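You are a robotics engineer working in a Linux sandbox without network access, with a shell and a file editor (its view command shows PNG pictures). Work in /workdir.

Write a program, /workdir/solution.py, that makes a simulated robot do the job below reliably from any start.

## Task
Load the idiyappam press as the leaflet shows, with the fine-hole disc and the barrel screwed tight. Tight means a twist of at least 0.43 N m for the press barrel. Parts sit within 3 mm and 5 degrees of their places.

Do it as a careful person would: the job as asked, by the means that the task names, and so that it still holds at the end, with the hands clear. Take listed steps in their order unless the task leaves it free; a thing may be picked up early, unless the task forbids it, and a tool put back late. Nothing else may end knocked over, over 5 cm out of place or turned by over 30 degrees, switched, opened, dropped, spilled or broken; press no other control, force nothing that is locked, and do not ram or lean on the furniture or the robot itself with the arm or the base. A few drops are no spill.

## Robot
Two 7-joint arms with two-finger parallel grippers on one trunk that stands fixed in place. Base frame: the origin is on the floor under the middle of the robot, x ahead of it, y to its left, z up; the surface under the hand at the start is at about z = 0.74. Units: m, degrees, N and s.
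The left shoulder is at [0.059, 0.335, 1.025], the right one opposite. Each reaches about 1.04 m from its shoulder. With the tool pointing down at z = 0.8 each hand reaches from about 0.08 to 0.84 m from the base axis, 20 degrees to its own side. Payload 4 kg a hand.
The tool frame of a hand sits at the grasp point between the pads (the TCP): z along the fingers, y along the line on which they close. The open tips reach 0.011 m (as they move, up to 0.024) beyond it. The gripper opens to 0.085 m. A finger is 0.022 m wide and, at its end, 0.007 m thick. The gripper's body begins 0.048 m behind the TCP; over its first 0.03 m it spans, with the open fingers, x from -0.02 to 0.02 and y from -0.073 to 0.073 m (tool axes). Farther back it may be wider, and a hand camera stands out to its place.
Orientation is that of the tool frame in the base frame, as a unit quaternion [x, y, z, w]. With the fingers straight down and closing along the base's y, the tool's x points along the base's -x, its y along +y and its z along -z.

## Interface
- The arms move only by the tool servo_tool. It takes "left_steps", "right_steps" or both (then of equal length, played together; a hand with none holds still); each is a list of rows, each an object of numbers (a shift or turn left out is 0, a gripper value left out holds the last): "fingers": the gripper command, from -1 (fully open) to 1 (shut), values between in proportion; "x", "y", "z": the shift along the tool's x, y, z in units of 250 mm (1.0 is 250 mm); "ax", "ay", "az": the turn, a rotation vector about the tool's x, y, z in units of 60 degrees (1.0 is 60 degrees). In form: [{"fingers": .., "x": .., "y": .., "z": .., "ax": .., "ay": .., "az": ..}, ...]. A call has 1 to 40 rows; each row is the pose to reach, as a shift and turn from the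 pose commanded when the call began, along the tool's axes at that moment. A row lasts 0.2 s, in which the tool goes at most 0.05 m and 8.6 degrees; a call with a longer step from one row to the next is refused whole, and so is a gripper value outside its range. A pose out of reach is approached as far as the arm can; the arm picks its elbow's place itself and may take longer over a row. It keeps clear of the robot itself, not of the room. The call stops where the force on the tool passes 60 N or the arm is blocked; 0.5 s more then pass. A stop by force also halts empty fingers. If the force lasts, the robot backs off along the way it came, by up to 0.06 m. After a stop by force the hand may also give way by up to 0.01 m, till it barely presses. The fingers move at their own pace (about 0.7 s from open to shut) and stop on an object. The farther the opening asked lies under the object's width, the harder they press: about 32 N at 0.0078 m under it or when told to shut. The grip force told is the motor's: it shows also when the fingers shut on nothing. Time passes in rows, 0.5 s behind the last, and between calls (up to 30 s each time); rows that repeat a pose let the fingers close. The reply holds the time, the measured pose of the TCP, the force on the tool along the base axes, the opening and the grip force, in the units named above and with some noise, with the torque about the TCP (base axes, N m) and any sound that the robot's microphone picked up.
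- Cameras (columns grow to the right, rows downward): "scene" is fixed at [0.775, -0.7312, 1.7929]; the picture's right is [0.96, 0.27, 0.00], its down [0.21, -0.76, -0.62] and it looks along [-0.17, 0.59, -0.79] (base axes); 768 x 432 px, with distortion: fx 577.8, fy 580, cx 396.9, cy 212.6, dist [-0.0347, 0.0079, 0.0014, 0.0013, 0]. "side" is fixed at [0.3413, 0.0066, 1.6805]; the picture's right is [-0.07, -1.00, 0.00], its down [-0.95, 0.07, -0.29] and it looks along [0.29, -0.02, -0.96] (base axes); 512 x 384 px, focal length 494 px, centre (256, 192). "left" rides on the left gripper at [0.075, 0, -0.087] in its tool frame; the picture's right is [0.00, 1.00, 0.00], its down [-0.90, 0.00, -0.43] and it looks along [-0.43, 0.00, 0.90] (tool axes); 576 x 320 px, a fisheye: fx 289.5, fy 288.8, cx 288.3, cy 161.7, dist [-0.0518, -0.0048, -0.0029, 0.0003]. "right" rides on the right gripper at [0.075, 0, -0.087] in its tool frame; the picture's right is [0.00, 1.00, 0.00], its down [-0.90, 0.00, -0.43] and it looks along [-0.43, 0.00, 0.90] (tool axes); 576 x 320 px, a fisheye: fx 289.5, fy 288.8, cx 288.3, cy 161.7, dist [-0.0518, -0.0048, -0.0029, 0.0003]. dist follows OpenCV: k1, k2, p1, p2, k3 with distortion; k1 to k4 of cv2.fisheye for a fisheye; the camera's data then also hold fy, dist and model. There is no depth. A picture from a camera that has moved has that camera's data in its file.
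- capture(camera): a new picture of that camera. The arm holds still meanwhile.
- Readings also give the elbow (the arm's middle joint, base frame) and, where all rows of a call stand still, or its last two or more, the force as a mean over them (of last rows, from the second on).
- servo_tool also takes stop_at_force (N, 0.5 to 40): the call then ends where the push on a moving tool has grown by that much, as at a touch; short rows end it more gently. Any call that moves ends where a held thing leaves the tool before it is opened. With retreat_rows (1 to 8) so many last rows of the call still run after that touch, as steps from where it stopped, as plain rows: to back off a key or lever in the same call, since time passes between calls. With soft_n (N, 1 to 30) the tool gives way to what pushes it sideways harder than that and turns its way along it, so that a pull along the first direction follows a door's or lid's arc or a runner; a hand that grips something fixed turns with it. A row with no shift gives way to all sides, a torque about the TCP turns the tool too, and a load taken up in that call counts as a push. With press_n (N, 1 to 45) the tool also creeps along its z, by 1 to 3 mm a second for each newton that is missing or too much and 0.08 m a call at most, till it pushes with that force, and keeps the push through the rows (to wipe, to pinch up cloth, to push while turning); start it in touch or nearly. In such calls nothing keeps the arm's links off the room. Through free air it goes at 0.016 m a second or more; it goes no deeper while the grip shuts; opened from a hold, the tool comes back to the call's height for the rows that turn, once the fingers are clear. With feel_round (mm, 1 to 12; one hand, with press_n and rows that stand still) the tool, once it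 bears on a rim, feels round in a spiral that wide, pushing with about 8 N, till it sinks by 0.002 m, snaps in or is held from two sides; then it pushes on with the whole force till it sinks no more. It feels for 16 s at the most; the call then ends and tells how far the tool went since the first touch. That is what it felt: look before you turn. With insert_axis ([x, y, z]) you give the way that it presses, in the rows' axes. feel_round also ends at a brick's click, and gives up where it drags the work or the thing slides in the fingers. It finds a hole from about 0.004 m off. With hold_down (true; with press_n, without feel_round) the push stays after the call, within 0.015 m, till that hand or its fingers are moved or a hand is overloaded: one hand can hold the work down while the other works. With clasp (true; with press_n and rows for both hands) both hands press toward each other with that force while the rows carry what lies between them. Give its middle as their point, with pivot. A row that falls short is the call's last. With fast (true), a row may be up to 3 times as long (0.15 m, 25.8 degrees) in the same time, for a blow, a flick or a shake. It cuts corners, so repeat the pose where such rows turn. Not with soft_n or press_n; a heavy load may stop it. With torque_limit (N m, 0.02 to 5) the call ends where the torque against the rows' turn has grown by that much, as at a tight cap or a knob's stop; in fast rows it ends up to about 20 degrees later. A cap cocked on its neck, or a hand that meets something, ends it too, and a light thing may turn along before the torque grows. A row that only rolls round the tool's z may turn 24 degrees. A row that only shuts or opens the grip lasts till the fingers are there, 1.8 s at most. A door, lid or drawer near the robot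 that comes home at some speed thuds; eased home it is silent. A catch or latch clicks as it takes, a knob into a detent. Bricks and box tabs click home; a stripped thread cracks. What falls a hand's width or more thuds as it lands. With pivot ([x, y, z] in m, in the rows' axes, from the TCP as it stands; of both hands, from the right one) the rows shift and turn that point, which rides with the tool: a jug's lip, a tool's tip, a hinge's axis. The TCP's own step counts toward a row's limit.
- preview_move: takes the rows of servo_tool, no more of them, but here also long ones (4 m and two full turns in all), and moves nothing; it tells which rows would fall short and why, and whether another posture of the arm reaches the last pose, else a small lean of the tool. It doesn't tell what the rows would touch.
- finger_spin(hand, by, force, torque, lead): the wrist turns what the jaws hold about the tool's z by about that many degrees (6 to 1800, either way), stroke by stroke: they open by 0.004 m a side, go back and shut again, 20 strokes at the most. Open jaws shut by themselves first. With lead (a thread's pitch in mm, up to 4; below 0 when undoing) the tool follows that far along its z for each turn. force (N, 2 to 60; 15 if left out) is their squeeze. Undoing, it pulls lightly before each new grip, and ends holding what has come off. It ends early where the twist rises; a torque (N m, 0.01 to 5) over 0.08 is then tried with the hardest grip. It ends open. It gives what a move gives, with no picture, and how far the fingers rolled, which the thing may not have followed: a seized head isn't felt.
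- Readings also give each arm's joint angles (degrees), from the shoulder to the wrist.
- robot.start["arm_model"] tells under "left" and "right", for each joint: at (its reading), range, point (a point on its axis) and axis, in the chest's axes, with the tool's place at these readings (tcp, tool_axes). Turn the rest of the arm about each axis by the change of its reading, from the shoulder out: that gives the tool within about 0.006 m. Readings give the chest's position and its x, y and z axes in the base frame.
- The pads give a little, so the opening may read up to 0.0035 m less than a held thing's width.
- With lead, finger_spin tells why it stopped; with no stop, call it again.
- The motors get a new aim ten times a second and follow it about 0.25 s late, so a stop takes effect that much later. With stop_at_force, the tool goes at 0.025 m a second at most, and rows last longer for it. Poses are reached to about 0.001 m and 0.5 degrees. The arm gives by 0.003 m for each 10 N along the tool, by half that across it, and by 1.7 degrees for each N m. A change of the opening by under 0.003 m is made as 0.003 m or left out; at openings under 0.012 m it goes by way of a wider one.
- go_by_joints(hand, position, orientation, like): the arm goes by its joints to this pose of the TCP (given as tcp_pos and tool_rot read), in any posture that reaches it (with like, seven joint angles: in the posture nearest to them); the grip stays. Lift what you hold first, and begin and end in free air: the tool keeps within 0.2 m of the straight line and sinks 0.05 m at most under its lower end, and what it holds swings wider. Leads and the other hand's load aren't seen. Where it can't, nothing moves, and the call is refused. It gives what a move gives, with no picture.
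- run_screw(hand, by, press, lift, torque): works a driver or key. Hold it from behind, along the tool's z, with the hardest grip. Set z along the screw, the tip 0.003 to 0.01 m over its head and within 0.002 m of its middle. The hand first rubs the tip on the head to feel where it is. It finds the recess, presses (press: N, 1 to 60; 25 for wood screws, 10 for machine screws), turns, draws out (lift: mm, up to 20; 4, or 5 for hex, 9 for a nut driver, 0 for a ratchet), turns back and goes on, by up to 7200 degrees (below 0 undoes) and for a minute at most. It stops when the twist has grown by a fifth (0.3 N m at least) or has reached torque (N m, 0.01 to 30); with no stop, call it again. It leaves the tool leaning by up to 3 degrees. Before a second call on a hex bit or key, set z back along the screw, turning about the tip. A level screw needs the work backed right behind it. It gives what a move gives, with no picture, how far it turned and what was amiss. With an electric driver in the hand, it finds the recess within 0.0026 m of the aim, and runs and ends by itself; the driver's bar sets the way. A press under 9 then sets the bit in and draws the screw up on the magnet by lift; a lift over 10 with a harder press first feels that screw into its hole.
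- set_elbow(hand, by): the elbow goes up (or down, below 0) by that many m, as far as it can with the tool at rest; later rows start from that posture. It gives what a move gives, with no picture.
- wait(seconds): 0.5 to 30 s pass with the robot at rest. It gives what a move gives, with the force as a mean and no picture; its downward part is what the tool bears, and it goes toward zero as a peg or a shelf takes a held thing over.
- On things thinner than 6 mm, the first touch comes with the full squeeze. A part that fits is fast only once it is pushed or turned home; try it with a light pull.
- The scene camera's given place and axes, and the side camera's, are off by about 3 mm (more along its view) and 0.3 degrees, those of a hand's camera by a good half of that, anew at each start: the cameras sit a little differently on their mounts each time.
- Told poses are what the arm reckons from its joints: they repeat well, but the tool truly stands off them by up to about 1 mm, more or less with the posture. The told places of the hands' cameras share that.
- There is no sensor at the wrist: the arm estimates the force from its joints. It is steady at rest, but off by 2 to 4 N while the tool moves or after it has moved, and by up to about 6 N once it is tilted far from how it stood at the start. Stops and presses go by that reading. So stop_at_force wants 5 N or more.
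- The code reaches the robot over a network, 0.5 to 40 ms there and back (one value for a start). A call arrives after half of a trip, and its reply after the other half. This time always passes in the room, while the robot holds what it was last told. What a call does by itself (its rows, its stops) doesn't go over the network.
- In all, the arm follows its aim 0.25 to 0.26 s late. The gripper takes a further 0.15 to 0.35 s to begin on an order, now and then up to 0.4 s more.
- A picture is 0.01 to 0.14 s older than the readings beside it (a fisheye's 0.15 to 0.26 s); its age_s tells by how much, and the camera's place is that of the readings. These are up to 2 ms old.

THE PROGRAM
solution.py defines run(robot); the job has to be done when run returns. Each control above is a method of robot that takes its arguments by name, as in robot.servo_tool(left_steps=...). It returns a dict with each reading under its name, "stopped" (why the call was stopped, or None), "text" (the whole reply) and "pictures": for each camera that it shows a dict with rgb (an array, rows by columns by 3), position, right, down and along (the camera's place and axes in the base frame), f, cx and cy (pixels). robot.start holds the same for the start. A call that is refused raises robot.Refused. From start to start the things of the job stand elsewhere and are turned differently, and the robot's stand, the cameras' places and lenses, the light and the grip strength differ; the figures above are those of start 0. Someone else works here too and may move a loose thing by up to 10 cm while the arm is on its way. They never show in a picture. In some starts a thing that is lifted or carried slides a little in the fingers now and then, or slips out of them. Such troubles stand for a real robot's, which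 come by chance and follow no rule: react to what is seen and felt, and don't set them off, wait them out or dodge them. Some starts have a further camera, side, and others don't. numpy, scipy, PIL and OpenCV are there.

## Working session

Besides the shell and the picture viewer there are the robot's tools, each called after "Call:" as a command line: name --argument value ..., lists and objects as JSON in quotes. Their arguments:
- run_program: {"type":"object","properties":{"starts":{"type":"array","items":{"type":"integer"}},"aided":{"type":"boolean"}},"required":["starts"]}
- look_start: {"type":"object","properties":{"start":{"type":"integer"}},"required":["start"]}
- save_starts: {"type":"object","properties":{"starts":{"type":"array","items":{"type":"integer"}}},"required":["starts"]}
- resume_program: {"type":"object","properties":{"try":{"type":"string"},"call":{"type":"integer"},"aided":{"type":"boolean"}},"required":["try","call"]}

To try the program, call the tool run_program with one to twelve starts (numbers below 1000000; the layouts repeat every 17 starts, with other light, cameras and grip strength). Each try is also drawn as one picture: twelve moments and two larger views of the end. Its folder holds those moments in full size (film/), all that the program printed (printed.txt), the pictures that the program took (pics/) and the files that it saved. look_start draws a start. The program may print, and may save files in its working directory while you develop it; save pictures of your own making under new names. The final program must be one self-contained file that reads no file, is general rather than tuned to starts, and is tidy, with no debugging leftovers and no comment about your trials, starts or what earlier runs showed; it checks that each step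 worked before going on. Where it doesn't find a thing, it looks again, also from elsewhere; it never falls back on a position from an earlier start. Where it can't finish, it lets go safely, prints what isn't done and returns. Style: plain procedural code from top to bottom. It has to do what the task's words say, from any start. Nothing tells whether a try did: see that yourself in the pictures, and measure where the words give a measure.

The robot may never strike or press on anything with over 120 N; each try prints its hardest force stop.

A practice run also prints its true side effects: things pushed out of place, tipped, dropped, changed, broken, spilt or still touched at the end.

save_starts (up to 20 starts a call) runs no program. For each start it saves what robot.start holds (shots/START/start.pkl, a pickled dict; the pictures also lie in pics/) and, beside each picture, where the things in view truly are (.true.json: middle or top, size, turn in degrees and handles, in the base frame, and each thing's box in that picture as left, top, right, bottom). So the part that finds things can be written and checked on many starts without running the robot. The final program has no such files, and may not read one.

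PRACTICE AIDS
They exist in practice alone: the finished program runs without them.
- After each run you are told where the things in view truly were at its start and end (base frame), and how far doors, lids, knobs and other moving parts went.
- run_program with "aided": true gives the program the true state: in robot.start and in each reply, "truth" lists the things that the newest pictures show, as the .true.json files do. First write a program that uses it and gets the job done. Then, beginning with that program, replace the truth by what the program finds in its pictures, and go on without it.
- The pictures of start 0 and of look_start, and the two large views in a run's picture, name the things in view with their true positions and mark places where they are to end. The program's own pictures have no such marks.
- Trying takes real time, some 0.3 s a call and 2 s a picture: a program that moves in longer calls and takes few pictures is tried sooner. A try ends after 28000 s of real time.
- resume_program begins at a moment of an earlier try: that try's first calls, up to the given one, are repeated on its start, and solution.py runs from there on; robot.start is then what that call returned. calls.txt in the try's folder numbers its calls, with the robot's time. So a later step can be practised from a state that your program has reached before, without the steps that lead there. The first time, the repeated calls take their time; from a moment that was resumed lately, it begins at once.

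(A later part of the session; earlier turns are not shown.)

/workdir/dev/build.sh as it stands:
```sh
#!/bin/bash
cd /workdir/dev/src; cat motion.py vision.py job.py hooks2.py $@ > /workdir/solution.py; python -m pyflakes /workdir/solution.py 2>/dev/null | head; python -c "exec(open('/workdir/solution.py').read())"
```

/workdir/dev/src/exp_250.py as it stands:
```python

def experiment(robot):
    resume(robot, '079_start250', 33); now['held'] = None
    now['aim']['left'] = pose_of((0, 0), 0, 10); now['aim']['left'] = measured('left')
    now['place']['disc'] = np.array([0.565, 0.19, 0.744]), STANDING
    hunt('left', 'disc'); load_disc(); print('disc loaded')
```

```bash
cd /workdir; cat dev/src/job.py
```

```text
# ---------------------------------------------------------------- finding the parts

STANDING = np.eye(3)
LYING = np.array([[0.0, 0, 1], [1, 0, 0], [0, 1, 0]])
FLOORS = {'ring': (TABLE, 0.749), 'disc': (0.756, 0.743), 'barrel': (0.743,), 'dough': (0.743,), 'plunger': (0.743,),
          'press': (0.747,)}
SURVEY = ((0.50, 0.12, 1.00), (0.63, 0.22, 1.04), (0.55, 0.28, 1.08), (0.60, 0.12, 1.10))
SEEN = 0.68
ASKEW = 4.5


def look(hand):
    picture = dict(now['robot'].capture(camera=hand)['pictures'][hand])
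    tool = measured(hand)
    picture['axes'] = np.array([picture['right'], picture['down'], picture['along']], float).T
    picture['position'] = picture['position'] + axes_of(tool) @ now['mount'][hand]
    if hand not in now['table colour']:
        strip = np.stack(np.meshgrid(np.linspace(0.42, 0.47, 8), np.linspace(-0.1, 0.2, 30) * SIDE[hand], [TABLE]), -1)
        u, v = (w.round().astype(int).ravel() for w in project(picture, strip))
        height, width = picture['rgb'].shape[:2]
        now['table colour'][hand] = np.median(picture['rgb'][v.clip(0, height - 1), u.clip(0, width - 1)], 0)
    return prepare(picture, now['table colour'][hand], tool, float(reading(hand, 'finger_gap')))


def centre_of(part):
    return now['place'][part][0]


def tilt_of(part):
    return np.degrees(np.arccos(np.clip(now['place'][part][1][2, 2], -1, 1)))


def handles_of(part):
    return bearing(now['place'][part][1][:2, 0])


def top_of(part):
    return surface(part, *now['place'][part])[:, 2].max()


def foot_of(part):
    centre, axes = now['place'][part]
    return centre - axes[:, 2] * SHAPE[part]['height'] / 2


def stances(part):
    """The ways in which the part may rest, each as the height of its middle and its axes."""
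    shape = SHAPE[part]
    ways = [(floor + shape['height'] / 2, STANDING) for floor in FLOORS[part]]
    if part in ('barrel', 'dough', 'plunger'):
        ways += [(0.742 + shape['side'], turned(yaw) @ LYING) for yaw in range(0, 180 if part == 'dough' else 360, 15)]
    return ways


def fallen(part):
    """Whether the part is off its feet: a roll on its side, or the disc askew, down on the table or tray, or hard to take."""
    if part == 'disc':
        return tilt_of(part) > ASKEW or centre_of(part)[2] < 0.7505 or now['misses'] > 1
    return tilt_of(part) > 45


def fine_disc(pictures, discs, close):
    """Of the discs seen, the one with the fine holes, as a list of one or none; the others are noted as spares."""
    def holes(disc):
        amounts = [fine_holes(picture, *disc[1:]) for picture in pictures]
        doubts = sum(np.linalg.norm((disc[1] - plain)[:2]) < 0.02 for plain in now['plain'])
        return min(amounts) if close else np.mean(amounts) - 0.1 * doubts
    best = max(discs, key=holes)
    if holes(best) < (0.11 if close else 0.09):
        now['plain'] += [best[1]] if close else []
        return []
    others = now['spares'] + [centre for score, centre, _ in discs if score > 0.85]
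    now['spares'] = [centre for centre in others if np.linalg.norm((centre - best[1])[:2]) > 0.02]
    now['plain'] += now['spares'] if close else []
    return [best]


def recognise(pictures, part, reach, ways=None, rise=0.003):
    """Update the part's place from the pictures; tell whether it was seen within reach of its last place."""
    last_centre, last_axes = now['place'][part]
    ways = ways or [(last_centre[2], last_axes)]
    others = [centre_of(other)[:2] for other in now['place'] if other not in (part, 'ring') and reach > 0.05]
    tip = 5 if part == 'disc' and len(pictures) == 2 and (len(ways) > 1 or fallen(part) or tilt_of(part) > 0) else 0
    if part == 'dough' or (part == 'ring' and len(pictures) == 1):
        rise = min(rise, 0.0005)
    found = []
    for _, centre, axes in search(pictures, part, ways, last_centre, reach)[:8]:
        lying, handled = axes[2, 2] < 0.5, 'handle' in SHAPE[part]
        turn = (3, 3, 5) if lying and handled else (tip, tip, 5 * (lying or handled))
        centre, axes = fit(pictures, part, centre, axes, slack((0.01, 0.01, rise), turn))
        score = match(pictures, part, centre, axes)
        least = SEEN - 0.13 * (lying and handled and reach < 0.05)
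        if score > least and all(np.linalg.norm(centre[:2] - xy) > 0.02 for xy in others):
            found.append((score, centre, axes))
    if found and part == 'disc':
        found = fine_disc(pictures, found, reach < 0.05)
    if found:
        now['place'][part] = max(found, key=lambda item: item[0])[1:]
        now['pictures'] = pictures
    return bool(found)


def not_table(values):
    return (values[..., CLEAR] > 0.5) & ((np.abs(values[..., GOLD]) > 0.25) | (np.abs(values[..., WHITE]) > 0.55))


def bare_places(pictures, radius):
    """Places within the hands' reach where the pictures show nothing but table this far round."""
    places = np.stack(np.meshgrid(np.arange(0.39, 0.7, 0.02), np.arange(-0.34, 0.35, 0.02)), -1).reshape(-1, 2)
    patch = np.vstack([circle(share * radius, TABLE, 20) for share in (0.3, 0.65, 1)])
    values = np.array([colours_at(picture, np.c_[places, np.zeros(len(places))][:, None] + patch) for picture in pictures])
    return places[np.mean(not_table(values).any(0) | (values[..., CLEAR] <= 0.5).all(0), 1) < 0.04]


def survey():
    """Find all the parts and the free room on the table."""
    pictures, parts = [], ('plunger', 'barrel', 'dough', 'ring', 'disc')
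    for hand in SIDE:
        take_posture(hand, pose_of((0.52, 0.17 * SIDE[hand]), 1.0, 0))
    for x, y, z in SURVEY:
        for hand in SIDE:
            move(hand, pose_of((x, y * SIDE[hand]), z, 0), gap=OPEN)
            pictures.append(look(hand))
        for part in parts:
            if len(pictures) >= 4 and part not in now['place']:
                now['place'][part] = np.array([0.6, 0.0, TABLE]), STANDING
                if not recognise(pictures[-4:], part, 0.45, stances(part)[:1]):
                    del now['place'][part]
        if len(now['place']) == len(parts):
            now['bare'] = bare_places(pictures[:4], 0.04)
            return
    raise RuntimeError('not found: ' + ', '.join(part for part in parts if part not in now['place']))


def hunt(hand, part):
    """Look round the part's last place from several sides."""
    last = centre_of(part)
    pictures = []
    for dx, dy, z, reach in ((0.02, -0.03, 0.97, 0), (-0.02, 0.06, 1.0, 0.14), (0.04, -0.06, 1.02, 0.2),
                             (-0.08, 0.0, 1.05, 0.3), (0.0, 0.12, 1.08, 0.4), (0.0, -0.12, 1.08, 0.4)):
        xy = np.clip(last[0] + dx, 0.45, 0.66), last[1] + dy
        travel(hand, pose_of(xy, z, 10 * SIDE[hand]))
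        pictures = pictures[-1:] + [look(hand)]
        if reach and recognise(pictures, part, reach, stances(part)):
            return
    raise RuntimeError(f'the {part} is not to be found')


def view(hand, part, yaw, gap=None, aside=(0.0, 0.0)):
    """Take a picture from where the camera looks nearly straight down on the part."""
    centre, axes = now['place'][part]
    xy = centre[:2] + axes[:2, 2] * SHAPE[part]['height'] / 4 + 0.035 * heading(yaw) + aside
    pose = pose_of(xy, max(0.885, top_of(part) + 0.05), yaw)
    pose[:2] -= 0.0015 * in_reach(hand, pose)[4:]
    travel(hand, pose, gap)
    return look(hand)


def find(hand, part, yaw=None, gap=None):
    """Look at the part from close above; where it is not at its last place, hunt for it."""
    for aside in (0.0, 0.0, 0.02, -0.02):
        picture = view(hand, part, grasp_pose(hand, part)[3] if yaw is None else yaw, gap, (0.0, aside))
        if recognise([picture], part, 0.015):
            return picture
        hunt(hand, part)
    raise RuntimeError(f'the {part} cannot be made out')


def calibrate(hand, yaws):
    """Work out how the hand's camera sits on its mount from views of the ring out of opposite directions."""
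    make_way(hand)
    for tolerance in (0.001, 0.0015, 0.0025):
        find(hand, 'ring', yaws[0], OPEN)
        centre = np.r_[centre_of('ring')[:2], TABLE + 0.011]
        rows, places = [], []
        for yaw, aside in ((yaws[0], 0.06), (yaws[0], -0.06), (yaws[1], 0.06), (yaws[1], -0.06)):
            travel(hand, pose_of(centre[:2] + 0.03 * heading(yaw) + aside * heading(yaw + 90), 0.83, yaw), height=0.83)
            picture = look(hand)
            seen = fit([picture], 'ring', centre, STANDING, slack((0.01, 0.01, 0)), (8, 6, 4, 3, 2, 1.5, 1.2, 1.2))[0]
            sight = seen - picture['position']
            onto_table = np.eye(3)[:2] - np.outer(sight[:2] / sight[2], UP)
            rows.append(np.hstack([np.eye(2), -onto_table @ axes_of(measured(hand))]))
            places.append(seen[:2])
        solution = np.linalg.lstsq(np.vstack(rows), np.concatenate(places), rcond=None)[0]
        if np.abs(np.vstack(rows) @ solution - np.concatenate(places)).max() < tolerance:
            now['mount'][hand] = now['mount'][hand] + solution[2:]
            now['place']['ring'] = np.r_[solution[:2], centre[2]], STANDING
            return
    raise RuntimeError(f'the {hand} camera cannot be checked')


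# ---------------------------------------------------------------- keeping clear of things

GRIP = {
    'ring': dict(depth=-0.0015, open=OPEN, shut=0.0, width=0.058, yaw=30, hand=None),
    'disc': dict(depth=-0.0165, open=0.070, shut=0.044, width=0.049, yaw=80, hand='left'),
    'barrel': dict(depth=0.017, open=0.080, shut=0.0, width=0.050, yaw=60, hand='left'),
    'dough': dict(depth=0.0075, open=0.045, shut=None, width=0.03495, yaw=30, hand='right'),
    'plunger': dict(depth=0.017, open=0.075, shut=0.0, width=0.042, yaw=60, hand='right'),
}
# The lowest and highest that the middles of these parts can be when they stand on the table or a tray.
RESTING = {'ring': (0.751, 0.758), 'dough': (0.766, 0.770)}
HANDLE_OFFSET = 32
CARRY_HEIGHT = 0.764


def surface(part, centre, axes):
    """Points spread over the part."""
    shape = SHAPE[part]
    heights = np.linspace(-0.5, 0.5, 2 + int(shape['height'] / 0.02)) * shape['height']
    points = [circle(shape['side'], z, 16) for z in heights]
    if 'handle' in shape:
        points += [circle(0.006, x, 4)[:, ::-1] + shape['handle'] * UP for x in np.linspace(-0.075, 0.075, 16)]
    return centre + np.vstack(points) @ axes.T


def obstacles(*left_out):
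    clouds = [surface(part, *place) for part, place in now['place'].items() if part not in left_out]
    return np.vstack(clouds + [surface('disc', spare, STANDING) for spare in now['spares']] + [np.zeros((1, 3))])


def tray_edges(xy):
    """Points round this place, at the height of a tray's edge, where the last look showed no bare table."""
    points = np.vstack([circle(radius, TABLE + 0.01, 60) for radius in (0.042, 0.05, 0.058)]) + np.r_[xy, 0]
    return points[not_table(colours_at(now['pictures'][0], points))]


def room(pose, gap, points, held=None):
    """Least distance of the points from the hand coming down to this pose, and from the part that it carries."""
    x, y, z = ((points - pose[:3]) @ axes_of(pose)).T
    y, tip = np.abs(y), tip_length(gap)
    boxes = ((0.0, 0.011, gap / 2 + 0.012, tip), (0.0, 0.02, gap / 2 + 0.033, tip - 0.042),
             (0.0, 0.022, 0.064 + gap / 9, -0.048), (0.03, 0.07, 0.04, -0.065))
    least = min(np.linalg.norm(np.maximum([np.abs(x - middle) - half_x, y - half_y, z - end], 0), axis=0).min()
                for middle, half_x, half_y, end in boxes)
    if held:
        offset, frame = now['held']
        x, y, z = ((points - pose[:3] - axes_of(pose) @ offset) @ axes_of(pose) @ frame).T
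        least = min(least, np.hypot(x, y).min() - SHAPE[held]['side'])
        if 'handle' in SHAPE[held]:
            beyond = [np.abs(x) - 0.075, np.abs(y) - 0.006, SHAPE[held]['handle'] - 0.03 - z]
            least = min(least, np.linalg.norm(np.maximum(beyond, 0), axis=0).min())
    return least


def pinch_yaw(xy):
    """A heading at which the fingers get down beside a disc that lies flat: along a tray's edge and clear of the parts."""
    offsets, points = now['bare'] - xy, obstacles('disc')
    free = bearing(np.exp(-np.linalg.norm(offsets, axis=1) / 0.02) @ unit(offsets))
    yaws = free + 45 * now['misses'] + np.array([0, 20, -20, 40, -40, 60, -60, 90])
    return max(yaws, key=lambda yaw: min(room(pose_of(xy, 0.76, yaw), GRIP['disc']['open'], points), 0.003))


def grasp_pose(hand, part, near_yaw=None):
    """The way of taking the part that leaves the hand most room; after a miss, rather from another side."""
    centre, axes = now['place'][part]
    grip, shape = GRIP[part], SHAPE[part]
    wanted = (grip['yaw'] + 45 * (now['misses'] % 3)) * SIDE[hand] if near_yaw is None else near_yaw
    middle = np.clip(centre[2], *RESTING[part]) if part in RESTING else centre[2]
    if fallen(part) and tilt_of(part) > 5.5 + (4 * now['misses'] if now['misses'] % 2 else 0):
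        yaws = bearing(-axes[:2, 2]) + np.arange(-720, 721, 360 if 'handle' in shape else 180)
        poses = [pose_of(centre[:2] + 0.006 * (unit(axes[:2, 2]) if part == 'disc' else -heading(yaw)), 0.771, yaw)
                 for yaw in yaws if -30 <= yaw * SIDE[hand] <= 330]
    else:
        yaws = wanted + np.arange(-180, 181, 10)
        if fallen(part):
            yaws = pinch_yaw(centre[:2]) + np.arange(-1080, 1081, 180)
        if 'handle' in shape:
            yaws = handles_of(part) + np.add.outer(np.arange(-540, 541, 180), [-HANDLE_OFFSET, HANDLE_OFFSET]).ravel()
        poses = [pose_of(centre, middle + shape['height'] / 2 - grip['depth'], yaw) for yaw in yaws if 0 <= yaw * SIDE[hand] <= 290]
    points = np.vstack([obstacles(part), tray_edges(centre[:2])]) if part == 'ring' else obstacles(part)
    weight = 0.00005 if near_yaw is None else 0.0002
    return max((in_reach(hand, pose) for pose in poses),
               key=lambda pose: min(room(pose, grip['open'], points), 0.018) - weight * abs(pose[3] - wanted))


def travel(hand, goal, gap=None, height=0.885):
    """Go up, across and down to the goal."""
    start = now['aim'][hand]
    height = max([height] + [top_of(part) + 0.045 for part in now['place'] if top_of(part) > 0.87])
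    height += 0.075 if now['held'] else 0
    if start[2] < height - 0.002:
        move(hand, in_reach(hand, pose_of(start, height, start[3])))
    tuck_elbow(hand)
    for _ in range(3):
        turn = goal[3] - now['aim'][hand][3]
        if abs(turn) > 60 and not np.any(now['aim'][hand][4:].round()):
            glide(hand, shifted(hand, dyaw=np.clip(turn, -120, 120)), spin=110)
            tuck_elbow(hand)
    if goal[2] < height:
        glide(hand, in_reach(hand, pose_of(goal, height, goal[3])), gap=gap)
    move(hand, in_reach(hand, goal), gap=gap)


def parked(hand):
    return pose_of((0.42, 0.32 * SIDE[hand]), 0.98, 30 * SIDE[hand])


def make_way(hand):
    """Take the other hand out of this one's way."""
    other = 'right' if hand == 'left' else 'left'
    if np.linalg.norm((now['aim'][other] - parked(other))[:3]) > 0.01:
        travel(other, parked(other))


def hand_for(part):
< truncated lines 309-631 >
... now['place'][part]
    still_held(hand, part)
    below = bool(now['held']) and foot_of(part)[2] < z
    now['held'], now['place'][part] = held, place
    return below


def insert(hand, part, target, deepest, deep_enough):
    """Lower the held part into the target; where it lands on the rim, try a little aside and measure again."""
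    for attempt in range(4):
        if not bring_over(hand, part, target):
            return False
        above = now['aim'][hand].copy()
        tries = 6 if attempt or part == 'barrel' else 0
        for aside in [np.zeros(3)] + list(circle(0.001 * (1 + attempt / 2), 0, 6)[:tries]):
            move(hand, above + np.r_[aside, 0, 0, 0], 0.03)
            foot = lower(hand, part, centre_of(target)[:2] + aside[:2], deepest, 0.005 if part == 'disc' else 0.01)
            if foot < deep_enough or foot_seen_below(hand, part, deep_enough):
                return True
            move(hand, pose_of(now['aim'][hand], above[2], above[3], above[4:]), 0.03)
        if not shift_held(hand, part, beside(target, above[3]), foot_of(part)[2], above[3]):
            return False
    return False


def load(part, target, deepest, deep_enough, is_in):
    """Put the part into the target and see that it is there; give the hand that did it."""
    for _ in range(20):
        hand = hand_for(part)
        pick(hand, part)
        if insert(hand, part, target, deepest, deep_enough):
            glide(hand, shifted(hand, 0.001))
            now['place'][part] = np.r_[centre_of(target)[:2], deepest + SHAPE[part]['height'] / 2], turned(handles_of(part))
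            release(hand, GRIP[part]['width'] + (0.018 if 'handle' in SHAPE[part] else 0.008))
        else:
            put_down(hand, part)
        if np.linalg.norm((centre_of(part) - centre_of(target))[:2]) < 0.07 and is_in(hand):
            return hand
        hunt(hand, part)
    raise RuntimeError(f'the {part} does not go into the {target}')


def overhang(picture):
    """The offset from the ring's middle of a disc that juts out over its rim."""
    grid = np.array([circle(radius, TABLE + 0.022, 72) for radius in np.arange(0.033, 0.075, 0.002)])
    values = colours_at(picture, grid + np.r_[centre_of('ring')[:2], 0])
    gold = (values[..., GOLD] > 0.4) & (values[..., CLEAR] > 0.5)
    if gold[0].sum() < 5:
        return np.zeros(2)
    points = grid[np.cumprod(gold, 0) > 0][:, :2]
    way = unit(points.mean(0))
    return way * (np.max(points @ way) - 0.023)


def draw_disc_in(hand, direction):
    """Lay a fingertip on a disc that lies on this side of the ring's rim, and draw it inward."""
    ring, yaw, gap = centre_of('ring'), nearest(direction + 90, 120 * SIDE[hand], 180), 0.047
    travel(hand, pose_of(ring, TABLE + 0.04 + tip_length(gap), yaw), gap)
    touch_down(hand, pose_of(ring, TABLE + 0.018 + tip_length(gap), yaw), 0.008)
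    glide(hand, now['aim'][hand] - np.r_[0.008 * heading(direction), 0.0005, 0, 0, 0], 0.01)
    move(hand, shifted(hand, 0.02), 0.03)


def draw_ring_away(hand, direction):
    """Slide the ring from under a disc that leans on this side of it."""
    pose = pose_of(centre_of('ring'), TABLE + 0.0235, nearest(direction, 120 * SIDE[hand], 180))
    travel(hand, pose_of(pose, pose[2] + 0.04, pose[3]), OPEN)
    if close_on(hand, 'ring', pose):
        move(hand, pose + np.r_[-0.025 * heading(direction), 0.001, 0, 0, 0], 0.03)
        centre_of('ring')[:2] = now['aim'][hand][:2]
    release(hand, OPEN)


def pull_out_disc(hand, direction):
    """Raise a disc that is wedged in the ring by its high edge on this side, pinch it, and tip it over on the table."""
    ring, gap, aside = centre_of('ring')[:2], 0.03, np.array([0.0, SIDE[hand]])
    yaw = nearest(direction + 90, 120 * SIDE[hand], 180)
    path = [pose_of(ring + (pad - gap / 2) * heading(direction), TABLE + z + tip_length(gap), yaw)
            for pad, z in ((0.031, 0.04), (0.031, 0.0232), (0.021, 0.0232), (0.012, 0.032), (0.0, 0.039), (0.0, 0.033))]
    travel(hand, path[0], gap)
    for pose in path[1:]:
        move(hand, pose, 0.015)
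    fingers(hand, 0.0)
    move(hand, shifted(hand, 0.035), 0.04)
    pose = pose_of(ring + 0.06 * aside, path[-1][2] + 0.001, 180 * SIDE[hand])
    move(hand, pose + [0, 0, 0.034, 0, 0, 0], 0.05)
    touch_down(hand, pose, 0.015)
    fingers(hand, 0.02)
    move(hand, now['aim'][hand] + np.r_[0.045 * aside, 0.004, 0, 0, 0], 0.03)


def height_in_ring(hand, offset):
    """How high over the table the shut fingertips are stopped at this offset from the ring's middle."""
    return feel_height(hand, centre_of('ring')[:2] + offset, 0.0, TABLE + 0.035, TABLE + 0.008) - TABLE


def disc_is_in(hand):
    """Whether the disc lies flat in the ring; one that rests on the rim is first helped in or off."""
    yaw = GRIP['disc']['yaw'] * SIDE[hand]
    for _ in range(12):
        centre_of('ring')[2] = TABLE + 0.011
        picture = view(hand, 'ring', yaw, OPEN)
        seen = recognise([picture], 'ring', 0.015, rise=0.0)
        offset = overhang(picture)
        distance = np.linalg.norm(offset)
        if 0 < distance < 0.03:
            draw_disc_in(hand, bearing(offset))
        elif not seen:
            hunt(hand, 'ring')
        elif distance:
            draw_ring_away(hand, bearing(offset))
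        elif height_in_ring(hand, 0.0) > 0.012:
            pull_out_disc(hand, bearing(sum(height_in_ring(hand, point) * point for point in circle(0.006, 0, 3)[:, :2])))
        else:
            seat = np.r_[centre_of('ring')[:2], TABLE + 0.005]
            golden = np.median(colours_at(picture, seat + circle(0.01, 0, 24))[..., GOLD]) > 0.4
            return golden and fine_holes(picture, seat, STANDING) > 0.12
    raise RuntimeError('the disc does not lie flat')


def dough_is_in(hand):
    """Whether the barrel's rim is free and the dough shows down in its bore."""
    picture = find(hand, 'press', now['aim'][hand][3])
    centre_of('press')[2] = SEATED
    top = np.r_[centre_of('press')[:2], TABLE + 0.058]
    values = colours_at(picture, top + circle(0.006, 0, 24))
    return np.median(values[..., WHITE]) > -0.16 and np.median(values[..., GOLD]) < 0.55


def stands_in(hand, part, target, z):
    """Whether the part stands in the target's middle with its own middle at this height."""
    last = now['place'][part]
    now['place'][part] = np.r_[centre_of(target)[:2], z], last[1]
    across = heading(handles_of(part) + 90)
    pictures = [view(hand, part, now['aim'][hand][3], aside=side * 0.07 * across) for side in (-1, 1)]
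    if recognise(pictures, part, 0.008):
        off = centre_of(part) - np.r_[centre_of(target)[:2], z]
        if np.linalg.norm(off[:2]) < 0.004 and abs(off[2]) < 0.0055:
            return True
    now['place'][part] = last
    return False


# ---------------------------------------------------------------- screwing the barrel down

SCREW_OFFSET = 48
SIDEWAYS_JOINTS = (0, 35, 0, 125, 90, -60, -15)
SEATED = TABLE + 0.0535
PITCH = 0.002


def grip_barrel(depth):
    """Take the barrel's top with the left hand, the fingers just behind its handles."""
    for _ in range(4):
        yaw = nearest(handles_of('press') - SCREW_OFFSET, 200, 180)
        travel('left', pose_of(centre_of('press'), 0.88, yaw), 0.07, height=0.88)
        if not recognise([look('left')], 'press', 0.015, rise=0.0):
            z = centre_of('press')[2]
            hunt('left', 'press')
            centre_of('press')[2] = z
            continue
        yaw = nearest(handles_of('press') - SCREW_OFFSET, yaw, 180)
        move('left', pose_of(centre_of('press'), 0.87, yaw))
        if move('left', pose_of(centre_of('press'), top_of('press') - depth, yaw), stop_at_force=10):
            if abs(fingers('left', 0) - GRIP['barrel']['width']) < 0.003:
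                return
        release('left', 0.07)
    raise RuntimeError('the barrel cannot be gripped for screwing')


def let_go_of_barrel(z):
    tool = measured('left')
    play('left', [shifted('left', 0.005)] * 4, 0.066)
    now['place']['press'] = np.r_[tool[:2], z], turned(tool[3] + SCREW_OFFSET)
    move('left', pose_of(tool, 0.88, tool[3]), 0.1)


def run_down(degrees):
    """Turn the barrel by so many degrees and on till its rim is felt to be down, pressing so that the table holds the ring."""
    for _ in range(14):
        grip_barrel(0.028)
        turn = now['aim']['left'][3] - 90
        glide('left', shifted('left', dyaw=-turn), spin=60, press_n=20)
        let_go_of_barrel(max(SEATED, centre_of('press')[2] - PITCH * turn / 360))
        degrees -= turn
        if degrees < 0:
            rim = feel_height('left', centre_of('press'), 0.04, TABLE + 0.117, TABLE + 0.097)
            centre_of('press')[2] = max(SEATED, rim - SHAPE['press']['height'] / 2)
            if centre_of('press')[2] < SEATED + 0.0025:
                return
    raise RuntimeError('the barrel does not go down its thread')


def turn_tight():
    """Turn the gripped barrel in small steps; give the greatest twist that was held."""
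    twists = []
    play('left', [shifted('left')] * 6, press_n=20)
    for _ in range(14):
        play('left', [shifted('left', dyaw=-2.0)] * 3, press_n=20)
        twists.append(reading('left', 'moment')[2])
        if len(twists) > 1 and np.mean(twists[-2:]) > 0.85:
            break
    glide('left', shifted('left', dyaw=2.0 * max(twists[-1], 0)))
    return np.convolve(twists, [0.5, 0.5], 'valid').max()


def tighten(spot):
    """Hold the ring with the right hand and turn the barrel with the left; give the twist reached."""
    grip_barrel(0.019)
    xy = now['aim']['left'][:2] if np.linalg.norm(now['aim']['left'][:2] - spot) < 0.03 else spot
    move('left', pose_of(xy, now['aim']['left'][2], 266), 0.04)
    ring = measured('left')[:2]
    approach = [sideways(ring, z, -100, 65, back) for z, back in ((0.95, 0.2), (0.8, 0.09), (0.763, 0.05))]
    fingers('right', OPEN)
    take_posture('right', approach[0], SIDEWAYS_JOINTS)
    move('right', approach[1])
    move('right', approach[2], 0.05)
    twist = 0.0
    if move('right', sideways(ring, 0.762, -100, 65, 0.005), stop_at_force=10) and fingers('right', 0) > 0.054:
        twist = turn_tight()
    let_go_of_barrel(SEATED)
    fingers('right', OPEN)
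    move('right', approach[2], 0.05)
    move('right', approach[1])
    move('right', approach[0])
    take_posture('right', parked('right'))
    return twist


# ---------------------------------------------------------------- the steps of the leaflet

def work_spot():
    """A bare piece of the table that both hands reach well."""
    places = [np.array([0.45, y]) for y in np.linspace(-0.04, 0.04, 5)]
    return max(places, key=lambda xy: np.sum(np.linalg.norm(now['bare'] - xy, axis=1) < 0.045) - 50 * abs(xy[1]))


def set_ring():
    spot = work_spot()
    for _ in range(10):
        if np.linalg.norm(centre_of('ring')[:2] - spot) < 0.015:
            centre_of('ring')[2] = TABLE + 0.011
            return
        hand = hand_for('ring')
        pick(hand, 'ring')
        if carry(hand, 'ring', spot, now['aim'][hand][3]):
            lower(hand, 'ring', spot, TABLE - 0.003)
            now['place']['ring'] = np.r_[spot, TABLE + 0.011], STANDING
            release(hand, OPEN)
        else:
            put_down(hand, 'ring')
        find(hand, 'ring', now['aim'][hand][3])
    raise RuntimeError('the ring does not get to the work place')


def check_cameras():
    calibrate('right', (-210, -30))
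    calibrate('left', (260, 80))
    set_ring()


def load_disc():
    load('disc', 'ring', TABLE + 0.02, TABLE + 0.03, disc_is_in)
    del now['place']['disc']
    set_ring()


def load_barrel():
    load('barrel', 'ring', TABLE + 0.006, TABLE + 0.018, lambda hand: stands_in(hand, 'barrel', 'ring', TABLE + 0.0595))
    centre, axes = now['place'].pop('barrel')
    now['place']['press'] = np.r_[centre[:2], TABLE + 0.0595], axes
    del now['place']['ring']


def screw_barrel():
    make_way('left')
    for degrees, enough in ((1170, 0.65), (170, 0.6), (340, 0.52)):
        run_down(degrees)
        twist = tighten(work_spot())
        if twist > enough:
            print(f'The barrel is tight, at a twist of {twist:.2f} N m.')
            return
    raise RuntimeError('the barrel does not get tight')


def load_dough():
    load('dough', 'press', TABLE + 0.078, TABLE + 0.096, dough_is_in)
    del now['place']['dough']


def plunger_is_in(hand):
    return stands_in(hand, 'plunger', 'press', TABLE + 0.1065)


def load_plunger():
    """Rest the plunger on the dough and turn its handles into line with the barrel's."""
    hand = load('plunger', 'press', TABLE + 0.0595, TABLE + 0.07, plunger_is_in)
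    for _ in range(4):
        now['place']['press'] = fit(now['pictures'], 'press', *now['place']['press'], slack((0.001, 0.001, 0), (0, 0, 2)))
        askew = nearest(handles_of('press') - handles_of('plunger'), 0, 180)
        if abs(askew) < 2:
            return
        pose = grasp_pose(hand, 'plunger', now['aim'][hand][3])
        travel(hand, pose_of(pose, top_of('plunger') + 0.03, pose[3]), GRIP['plunger']['open'], top_of('plunger') + 0.03)
        if close_on(hand, 'plunger', pose):
            glide(hand, shifted(hand, 0.001, askew))
            now['place']['plunger'] = centre_of('plunger'), turned(handles_of('plunger') + askew)
        release(hand, 0.06)
        if not plunger_is_in(hand):
            break
    raise RuntimeError("the plunger does not rest in line with the barrel's handles")


def clear_hands():
    """Let go of everything and take both hands away."""
    if now['held']:
        put_down(*now['holder'])
    for hand in sorted(now['aim'], key=lambda hand: -now['aim'][hand][2]):
        pose = now['aim'][hand]
        if pose[2] < 0.86:
            fingers(hand, min(reading(hand, 'finger_gap') + 0.016, OPEN))
            move(hand, pose - np.r_[0.06 * axes_of(pose)[:, 2], 0, 0, 0], 0.05)
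        travel(hand, parked(hand))


STEPS = (('finding the parts', survey), ('setting out the ring', set_ring), ('checking the cameras', check_cameras),
         ('laying the fine-hole disc in the ring', load_disc), ('setting the barrel in the ring', load_barrel),
         ('screwing the barrel tight', screw_barrel), ('putting in the dough', load_dough),
         ('resting the plunger on the dough', load_plunger))


def run(robot):
    now.update(robot=robot, reply=robot.start, aim={}, place={}, spares=[], plain=[], misses=0, held=None,
               mount={hand: np.zeros(3) for hand in SIDE})
    now['table colour'] = {}
    for number, (_, step) in enumerate(STEPS):
        try:
            step()
        except (RuntimeError, ValueError, robot.Refused) as reason:
            print(f'Stopped: {reason}. Not done: ' + '; '.join(name for name, _ in STEPS[number:]) + '.')
            break
    else:
        print('The press is loaded.')
    try:
        clear_hands()
    except robot.Refused as reason:
        print(f'Stopped: {reason}. Not done: taking the hands away.')
```

```bash
cd /workdir; sed -n 305,635p dev/src/job.py
```

```text
        travel(other, parked(other))


def hand_for(part):
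    y = centre_of(part)[1]
    hand = GRIP[part]['hand']
    if hand is None or y * SIDE[hand] < -0.12:
        hand = 'left' if y > 0 else 'right'
    make_way(hand)
    return hand


# ---------------------------------------------------------------- picking and carrying

SWING_YAW = {'left': 50, 'right': -80}


def set_dough_gap(hand):
    """Set the fingers a little under the dough's width, so that they slide on to it without squeezing.

    They stop on a coarse grid of openings, which shifts when they go by way of a narrow one.
    """
    wanted = GRIP['dough']['width']
    for between in (0.044,) + (0.0, 0.003, 0.006) * 4:
        fingers(hand, between)
        fingers(hand, 0.044)
        gap = fingers(hand, wanted)
        if abs(gap - wanted) < 0.00042 and abs(fingers(hand, gap + 0.001) - gap) < 0.0003:
            return True
    return False


def slide_on_dough(hand, pose):
    """Go down over the dough in short steps as long as it gives way easily; tell whether that got deep enough."""
    start = now['aim'][hand].copy()
    if not (move(hand, shifted(hand, 0.012)) and set_dough_gap(hand) and move(hand, start, 0.05)):
        return False
    forces = []
    for step in np.linspace(start, pose, 17)[1:]:
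        glide(hand, step, 0.008)
        forces.append(reading(hand, 'contact_force')[2])
        if forces[-1] - np.mean(forces[:3]) > 5.2:
            break
    return measured(hand)[2] - tip_length(GRIP['dough']['width']) < centre_of('dough')[2] + 0.002


def pinch_up_disc(hand, pose):
    """Feel for the ground beside a fallen disc and shut the fingertips along it."""
    fingers(hand, 0.056)
    touch_down(hand, pose_of(pose, 0.757, pose[3], pose[4:]), 0.005)
    now['aim'][hand][2] = measured(hand)[2]
    if now['aim'][hand][2] - tip_length(0.056) > centre_of('disc')[2] + 0.005:
        return 0.0
    glide(hand, shifted(hand, 0.001))
    return fingers(hand, GRIP['disc']['shut'])


def close_on(hand, part, pose):
    """Go down and take the part; tell whether the fingers have it."""
    grip = GRIP[part]
    if part == 'dough':
        return slide_on_dough(hand, pose)
    if part == 'disc' and fallen(part):
        gap = pinch_up_disc(hand, pose)
    elif move(hand, pose, stop_at_force=8) or fallen(part):
        gap = fingers(hand, grip['shut'])
    else:
        return False
    return abs(gap - grip['width']) < 0.003


def pick(hand, part):
    """Take the part by its top; where it has fallen over, set it upright first."""
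    grip = GRIP[part]
    now['misses'] = 0
    for _ in range(12):
        above = find(hand, part, gap=grip['open'])
        pose = grasp_pose(hand, part)
        travel(hand, pose_of(pose, top_of(part) + 0.033, pose[3]), grip['open'])
        if not recognise([above, look(hand)], part, 0.008):
            hunt(hand, part)
            continue
        pose = grasp_pose(hand, part, pose[3])
        if fallen(part) and abs(pose[3] - now['aim'][hand][3]) > 15:
            travel(hand, pose_of(pose, top_of(part) + 0.033, pose[3]))
        move(hand, in_reach(hand, pose_of(pose, top_of(part) + 0.03, pose[3])))
        now['source'] = centre_of(part)[:2]
        lying = tilt_of(part) > 45
        if not (close_on(hand, part, pose) and (lying or take_hold(hand, part))):
            now['misses'] += 1
            release(hand, grip['open'])
        elif lying:
            stand_up(hand, part)
        elif part == 'disc' and (tilt_of(part) > 7 or now['held'][0][2] < 0.013):
            now['source'] = None
            put_down(hand, part)
        else:
            return
        hunt(hand, part)
    raise RuntimeError(f'the {part} cannot be picked up')


def take_hold(hand, part):
    """Note how the part sits in the fingers, which have centred it between them, and check that."""
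    centre, axes = now['place'][part]
    tool = measured(hand)
    offset, frame = axes_of(tool).T @ (centre - tool[:3]), axes_of(tool).T @ axes
    frame = Rotation.align_vectors([unit(frame[:, 2] * [1, 0, 1])], [frame[:, 2]])[0].as_matrix() @ frame
    now['grip'] = now['held'] = offset * [1, 0, 1], frame
    now['holder'] = hand, part
    return still_held(hand, part)


def likeliest_hold(picture, part, tool):
    """Of the ways in which the part may have slid, tipped and turned in the fingers, the one that the picture shows."""
    frame, (offset, turn) = axes_of(tool), now['grip']
    long, handled = SHAPE[part]['height'] > 0.05, 'handle' in SHAPE[part]
    slides, shifts, tips = (values.ravel() for values in np.meshgrid(
        np.arange(0, 0.04 if long else 0.005, 0.002), np.arange(-3, 4) * 0.003 if handled else [0.0],
        np.arange(-30, 31, 3) if long else [0]))
    tipped = Rotation.from_rotvec(np.outer(tips, [0, 1, 0]), degrees=True).as_matrix()
    centres = tool[:3] + (tipped @ (offset + np.c_[shifts, 0 * shifts, slides])[..., None])[..., 0] @ frame.T
    axes = frame @ tipped @ turn
    cost = 2 * slides + 10 * abs(shifts) + 0.004 * abs(tips)
    kept = np.argsort(cost - match([picture], part, centres, axes, handles=False))[:250]
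    kept, twists = (values.ravel() for values in np.meshgrid(kept, np.arange(-28, 29, 4) if handled else [0]))
    axes = axes[kept] @ turned(twists)
    best = np.argmax(match([picture], part, centres[kept], axes) - cost[kept] - 0.004 * abs(twists))
    return centres[kept[best]], axes[best]


def still_held(hand, part):
    """Measure how the part now sits in the fingers; tell whether it can be carried on."""
    picture, tool = look(hand), measured(hand)
    frame, (offset, turn) = axes_of(tool), now['grip']
    give = slack((0.002, 0.002, 0.002), (0.5, 2, 3) if 'handle' in SHAPE[part] else (0.3, 1, 0), frame)
    starts = (tool[:3] + frame @ offset, frame @ turn), likeliest_hold(picture, part, tool)
    fits = [fit([picture], part, *start, give, (3, 2, 1.5, 1.2, 1.2, 1.2)) for start in starts]
    scores = [match([picture], part, *place) for place in fits]
    centre, axes = fits[int(scores[1] > scores[0] + 0.04)]
    now['pictures'] = [picture]
    seen = max(scores) > (0.35 if part == 'dough' else 0.55)
    felt = reading(hand, 'finger_gap') > GRIP[part]['width'] - 0.003
    if not felt or not (seen or GRIP[part]['shut'] == 0):
        now['held'] = None
        return False
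    if seen:
        now['held'] = frame.T @ (centre - tool[:3]), frame.T @ axes
    now['place'][part] = tool[:3] + frame @ now['held'][0], frame @ now['held'][1]
    return now['held'][0][2] - offset[2] < 0.011 and now['held'][1][:, 2] @ turn[:, 2] > np.cos(np.radians(9))


def holding_pose(hand, part, xy, z, yaw):
    """The hand's pose that sets the held part upright with its foot at this place."""
    offset, frame = now['held']
    axis = axes_of(pose_of(xy, z, yaw)) @ frame[:, 2]
    lean = np.degrees(np.arctan2(axis[:2], axis[2]))
    pose = pose_of(xy, z, yaw, lean if np.linalg.norm(lean) > 0.7 else (0, 0))
    return in_reach(hand, pose, offset - frame[:, 2] * SHAPE[part]['height'] / 2)


def route(hand, part, xy, z, yaw):
    """Waypoints (x, y, yaw) for the foot of the held part that lead round the other things."""
    start, goal = np.r_[foot_of(part)[:2], now['aim'][hand][3]], np.r_[xy, yaw]
    points, step = obstacles(part), 0.03 if SHAPE[part]['height'] > 0.05 else 0.06
    below = holding_pose(hand, part, xy, z, yaw)[2]
    shifts = sorted(((dx, dy) for dx in np.arange(-5, 6) * 0.03 for dy in np.arange(-5, 6) * 0.03), key=np.linalg.norm)
    best = None
    for shift in shifts:
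        via = (start + goal) / 2 + np.r_[shift, 0]
        lengths = np.linalg.norm((via - start)[:2]), np.linalg.norm((goal - via)[:2])
        if not 0.38 < via[0] < 0.76 or (best and sum(lengths) > best[0]):
            continue
        paths = [np.vstack([np.linspace(a, b, 1 + max(1, int(np.ceil(length / size))))[1:]
                            for a, b, length in ((start, via, lengths[0]), (via, goal, lengths[1]))]) for size in (0.01, step)]
        cramp = sum(max(0, 0.015 - room(pose_of(p, below, p[2]), GRIP[part]['width'], points, part)) for p in paths[0])
        if best is None or sum(lengths) + 10 * cramp < best[0]:
            best = sum(lengths) + 10 * cramp, paths[1]
    return best[1] if best else [goal]


def shift_held(hand, part, xy, z, yaw, speed=0.08):
    for _ in range(3):
        arrived = move(hand, holding_pose(hand, part, xy, z, yaw), speed)
        if not still_held(hand, part):
            return False
        if arrived:
            return True
    return False


def carry(hand, part, xy, yaw):
    """Carry the part low over the table, looking at it on the way."""
    z = CARRY_HEIGHT + (0.004 if part == 'disc' else 0)
    if foot_of(part)[2] > z + 0.03:
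        z = max(foot_of(part)[2], 0.85)
    if not shift_held(hand, part, foot_of(part)[:2], z, now['aim'][hand][3], 0.04):
        return False
    return all(shift_held(hand, part, point[:2], z, point[2]) for point in route(hand, part, xy, z, yaw))


def touch_down(hand, goal, speed):
    """Go down to the goal or until the tool bears on something."""
    for _ in range(2):
        before = reading(hand, 'contact_force')[2]
        if glide(hand, goal, speed, stop_at_force=5) or reading(hand, 'contact_force')[2] > before + 3:
            break


def feel_height(hand, xy, gap, high, low):
    """The height between these two at which the fingertips, at this opening, are stopped over this place."""
    tip = tip_length(gap)
    above = pose_of(xy, high + tip, now['aim'][hand][3])
    travel(hand, above, gap, above[2])
    touch_down(hand, pose_of(xy, low + tip, above[3]), 0.015)
    height = measured(hand)[2] - tip
    move(hand, above, 0.06)
    return height


def lower(hand, part, xy, z, speed=0.01):
    """Lower the held part until it touches or its foot is at z; give the height that the foot has come to."""
    goal = holding_pose(hand, part, xy, z, now['aim'][hand][3])
    touch_down(hand, goal, speed)
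    return z + measured(hand)[2] - goal[2]


def release(hand, gap, rise=0.045):
    fingers(hand, gap)
    now['held'] = None
    move(hand, in_reach(hand, shifted(hand, rise)), 0.06)


def free_place(hand, part):
    """The nearest level place with room for the held part and the hand; for one that has leant on something, out in the open."""
    bare, foot = now['bare'], foot_of(part)[:2]
    places = list(bare) + [now['source']]
    if now['source'] is None:
        places = [xy for xy in bare if np.linalg.norm(xy - foot) > 0.03 and np.sum(np.linalg.norm(bare - xy, axis=1) < 0.03) == 9]
    points, yaw = obstacles(part), now['aim'][hand][3]
    for xy in sorted(places, key=lambda xy: np.linalg.norm(xy - foot)):
        pose = holding_pose(hand, part, xy, TABLE, yaw)
        upright = axes_of(pose)[2] @ now['held'][1][:, 2] > np.cos(np.radians(6))
        if upright and room(pose, GRIP[part]['width'] + 0.016, points, part) > 0.008:
            return xy
    return foot


def put_down(hand, part):
    """Stand the part down, if the fingers still have it, and let go."""
    for _ in range(3):
        if not now['held']:
            break
        now['grip'] = now['held']
        xy = free_place(hand, part)
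        if np.linalg.norm(xy - foot_of(part)[:2]) < 0.008 or carry(hand, part, xy, now['aim'][hand][3]):
            break
    if now['held']:
        foot = foot_of(part)
        move(hand, holding_pose(hand, part, foot[:2], min(foot[2] + 0.002, CARRY_HEIGHT), now['aim'][hand][3]), 0.03)
        lower(hand, part, foot[:2], TABLE - 0.002 if part != 'dough' else TABLE + 0.001, 0.015)
    now['place'][part] = np.r_[now['aim'][hand][:2], min(FLOORS[part]) + SHAPE[part]['height'] / 2], turned(handles_of(part))
    release(hand, GRIP[part]['width'] + 0.016)


def sideways(xy, z, yaw, lean, back=0.0):
    """A pose with the fingers swung up toward the level, the camera above them."""
    return pose_of(xy + back * heading(yaw), z, yaw, -lean * heading(yaw))


def stand_up(hand, part):
    """Swing the hand over with the part that it has taken lying, and set that on its foot."""
    points, yaw = obstacles(part), SWING_YAW[hand]
    places = [np.array([x, y * SIDE[hand]]) for x in (0.41, 0.44) for y in (0.14, 0.16, 0.18)]
    xy = max(places, key=lambda xy: min(room(sideways(xy, 0.78, yaw, 80, -0.03), OPEN, points), 0.04) - 0.1 * abs(xy[1]))
    now['place'][part] = np.r_[xy, TABLE + SHAPE[part]['height'] / 2], STANDING
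    move(hand, in_reach(hand, pose_of(now['aim'][hand], 0.9, now['aim'][hand][3])), 0.08)
    travel(hand, pose_of(xy, 0.9, yaw))
    for z, lean in ((0.88, 45), (0.86, 65), (centre_of(part)[2] + 0.035, 80)):
        move(hand, sideways(xy, z, yaw, lean), 0.06)
        tuck_elbow(hand)
    touch_down(hand, sideways(xy, centre_of(part)[2] + 0.009, yaw, 80), 0.015)
    fingers(hand, GRIP[part]['width'] + 0.025)
    for z, lean in ((now['aim'][hand][2] + 0.005, 80), (0.88, 45), (0.9, 0)):
        move(hand, sideways(xy, z, yaw, lean, 0.06), 0.05)


# ---------------------------------------------------------------- putting one part into another

def yaw_over(hand, part, target):
    if part != 'plunger':
        return GRIP[part]['yaw'] * SIDE[hand]
    own = bearing((DOWN @ now['held'][1])[:2, 0])
    return nearest(handles_of(target) - own, 90 * SIDE[hand], 180)


def beside(target, yaw):
    return centre_of(target)[:2] + (0.105 if target == 'press' else 0.085) * heading(yaw)


def ring_hangs_on_barrel():
    centre, axes = now['place']['barrel']
    return match(now['pictures'], 'ring', centre - 0.0485 * axes[:, 2], axes) > 0.25


def bring_over(hand, part, target):
    """Bring the held part's foot just over the target's mouth."""
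    for _ in range(3):
        centre = centre_of(target)
        mouth = top_of(target) + (0.011 if part == 'disc' else 0.008)
        yaw = yaw_over(hand, part, target)
        if not (carry(hand, part, beside(target, yaw), yaw) and shift_held(hand, part, beside(target, yaw), mouth, yaw)
                and shift_held(hand, part, centre[:2] + 0.055 * heading(yaw), mouth, yaw)):
            return False
        if recognise(now['pictures'], target, 0.012, rise=0.0) or (part == 'barrel' and ring_hangs_on_barrel()):
            return move(hand, holding_pose(hand, part, centre_of(target), mouth, yaw_over(hand, part, target)), 0.05)
        if not recognise(now['pictures'], target, 0.07, rise=0.0):
            hunt(hand, target)
        centre_of(target)[2] = centre[2]
        if not still_held(hand, part):
            return False
    return False


def foot_seen_below(hand, part, z):
    """Whether the held part has slid in the fingers so that its foot is below z after all."""
    held, place = now['held'], now['place'][part]
    still_held(hand, part)
    below = bool(now['held']) and foot_of(part)[2] < z
    now['held'], now['place'][part] = held, place
    return below
```

```bash
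cd /workdir; cat dev/src/hooks2.py; sed -n 100,112p runs/078_start250/calls.txt | cut -c1-200; ls runs | tail -5; dev/build.sh exp_250.py
```

```text
# ---------------------------------------------------------------- development hooks
import pickle, sys, traceback
np.set_printoptions(suppress=True, linewidth=250, precision=4)
DATA, TRUTH, FULL, LOUD = [], {}, [], []
NAMES = {'press ring': 'ring', 'fine-hole disc': 'disc', 'press barrel': 'barrel', 'dough roll': 'dough', 'press plunger': 'plunger'}
_play, _look, _run, _print = play, look, run, print
def _log(loud, *a):
    FULL.append(' '.join(map(str, a)))
    if loud: _print(*a)
def print(*a): _log(True, *a)
def _truth(r):
    out = {NAMES.get(t['name'], t['name']): t for t in r.get('truth') or []}
    TRUTH.update(out); return out
def _stack(n=2):
    f = sys._getframe(n); out = []
    while f and f.f_code.co_name not in ('job', 'run'):
        if f.f_code.co_name not in ('glide', 'move', '<genexpr>', 'g'): out.append(f.f_code.co_name)
        f = f.f_back
    return '<'.join(out[:4])
def play(hand, poses, gap=None, **options):
    ok = _play(hand, poses, gap, **options)
    r = now['reply']; _truth(r); m = measured(hand)
    snd = [l for l in r['text'].split('\n') if l and not l.startswith(('clock', 'left_', 'right_', 'chest', 'left joints', 'right joints', 'stopped', 'hardest press', 'stops so far'))]
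    if snd or (r['stopped'] and 'as was asked' not in r['stopped']):
        LOUD.append(1)
        if len(LOUD) < 7: _print('!%.0f' % r['clock'], hand[0], _stack(), (r['stopped'] or '')[:70], str(snd)[:90])
    _log(False, '  %6.1f' % r['clock'], hand[0].upper(), _stack(), poses[-1][:3], np.round(poses[-1][3:], 1), 'err', np.round((m - poses[-1])[:3] * 1000, 1), np.round((m - poses[-1])[3:], 1),
          'gap', r[hand + '_finger_gap'], r[hand + '_grip_force'], 'F', r[hand + '_contact_force'], 'Mz', r[hand + '_moment'][2], 'E', np.round(r[hand + '_elbow'], 2), np.round(r[hand + '_joint angles']).astype(int), options or '', ('STOP ' + r['stopped'][:110]) if r['stopped'] else '', snd or '')
    return ok
class _Robot:
    def __init__(self, robot): self.robot = robot; self.calls = 0
    def __getattr__(self, name):
        a = getattr(self.robot, name)
        if not callable(a) or name == 'Refused': return a
        def g(**kw):
            r = a(**kw); self.calls += 1; self.last = _truth(r); return r
        return g
def look(hand):
    pic = _look(hand)
    d = {k: v for k, v in pic.items() if k not in ('rgb', 'colours')}
    d['png'] = cv2.imencode('.png', np.ascontiguousarray(pic['rgb'][:, :, ::-1]))[1]
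    d.update(truth=now['robot'].last, all_truth=dict(TRUTH), hand=hand, tag=_stack(), pose=measured(hand), gap=float(reading(hand, 'finger_gap')), clock=now['reply']['clock'],
             T=now['table colour'][hand], mount=now['mount'][hand], grip=now.get('grip'), call=now['robot'].calls, state=pickle.dumps({k: v for k, v in now.items() if k not in ('robot', 'reply', 'pictures')}))
    DATA.append(d); _log(False, 'PIC', len(DATA) - 1, 'call', now['robot'].calls, d['tag'])
    return pic
def _err(part, centre, axes, hand=None):
    t = TRUTH.get('barrel' if part == 'press' else part)
    tilt = np.degrees(np.arccos(min(1, axes[2, 2])))
    if not t: return '%s yaw %.1f tilt %.1f' % (centre, bearing(axes[:2, 0]), tilt)
    h = SHAPE[part]['height'] / 2
    return '%s err %s foot err %s yaw err %.1f tilt %.1f/%s' % (centre, np.round((centre - t['centre']) * 1000, 1), np.round((centre - axes[:, 2] * h - t['centre'])[:2] * 1000, 1), nearest(bearing(axes[:2, 0]) - t['yaw'], 0, 180) * ('handle' in SHAPE[part]), tilt, t['tilt'])
_still_held, _recognise, _lower, _calibrate, _let_go = still_held, recognise, lower, calibrate, let_go_of_barrel
def still_held(hand, part):
    ok = _still_held(hand, part)
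    if now['held']:
        c, a = now['place'][part]
        _log(not ok, 'HELD', len(DATA) - 1, part, ok, _err(part, c, a), 'm %.2f' % match(now['pictures'], part, c, a), 'off', np.round(now['held'][0] * 1000, 1))
    else:
        _log(True, 'LOST', len(DATA) - 1, part, 'gap', reading(hand, 'finger_gap'), {k: TRUTH.get(part, {}).get(k) for k in ('centre', 'tilt')})
    return ok
def recognise(pictures, part, reach, *a, **k):
    ok = _recognise(pictures, part, reach, *a, **k)
    c, ax = now['place'][part]
    _log(False, 'SEEN' if ok else 'UNSEEN', len(DATA) - 1, part, reach, _err(part, c, ax), 'm %.2f' % match(pictures, part, c, ax), _stack())
    return ok
def lower(hand, part, *a, **k):
    z = _lower(hand, part, *a, **k); _log(False, 'LOWERED', part, round(z, 4)); return z
def calibrate(hand, *a):
    _calibrate(hand, *a); _log(False, 'CALIBRATE', hand, now['mount'][hand] * 1000, _err('ring', *now['place']['ring']))
_tighten = tighten
def tighten(*a):
    t = _tighten(*a); _log(True, 'TWIST', np.round(t, 2)); return t
_stands_in, _dough_is_in, _turn_tight = stands_in, dough_is_in, turn_tight
def stands_in(hand, part, target, z):
    ok = _stands_in(hand, part, target, z); _log(not ok, 'STANDS', part, ok, _err(part, *now['place'][part])); return ok
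def dough_is_in(hand):
    ok = _dough_is_in(hand); _log(not ok, 'DOUGHIN', len(DATA) - 1, ok); return ok
_feel = feel_height
def feel_height(hand, xy, gap, high, low):
    h = _feel(hand, xy, gap, high, low); _log(gap > 0 or h > TABLE + 0.012, 'FELT %.1f' % (1000 * (h - TABLE)), TRUTH.get('barrel', {}).get('centre') if gap else ''); return h
def _loud(f):
    def g(*a, **k):
        _log(True, '%6.1f' % now['reply']['clock'], 'call', now['robot'].calls, f.__name__, *[x for x in a if isinstance(x, str)], 'from', _stack())
        return f(*a, **k)
    return g
hunt, put_down = _loud(hunt), _loud(put_down)
for _n in ('stand_up', 'pinch_up_disc'):
    if _n in globals(): globals()[_n] = _loud(globals()[_n])
def run(robot):
    _truth(robot.start)
    try:
        (globals().get('experiment') or _run)(_Robot(robot))
    except Exception as e:
        _log(True, traceback.format_exc()[-900:])
    _log(True, 'END %.0f s, %d calls, %d pictures' % (now['reply']['clock'], now['robot'].calls, len(DATA)))
    open('full.txt', 'w').write('\n'.join(FULL) + '\n')
    pickle.dump(DATA, open('data.pkl', 'wb'))

def resume_state(robot, hands):
    now.update(robot=robot, reply=robot.start, place={}, spares=[], plain=[], misses=0, held=None, mount={hand: np.zeros(3) for hand in SIDE})
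    now['table colour'] = {}
    for hand, yaw in hands.items():
        now['aim'][hand] = pose_of((0, 0), 0, yaw)
        now['aim'][hand] = measured(hand)
def resume(robot, run, pic):
    now.update(pickle.loads(pickle.load(open('/workdir/runs/%s/data.pkl' % run, 'rb'))[pic]['state']))
    now.update(robot=robot, reply=robot.start, pictures=[])
def truth_now(*parts):
    now['robot'].capture(camera='scene')
    return [(p, TRUTH[p]['centre'], TRUTH[p]['yaw'], TRUTH[p]['tilt']) for p in parts if p in TRUTH]
100 116.4 s servo_tool
101 116.4 s capture
102 117.7 s servo_tool
103 117.7 s capture
104 119.5 s servo_tool
105 121.0 s servo_tool
106 122.1 s servo_tool
107 124.0 s servo_tool
108 124.0 s capture
109 125.3 s servo_tool
110 125.3 s capture
111 127.4 s servo_tool
112 128.9 s servo_tool
078_start256
078_start257
078_start258
078_start259
079_start250
```

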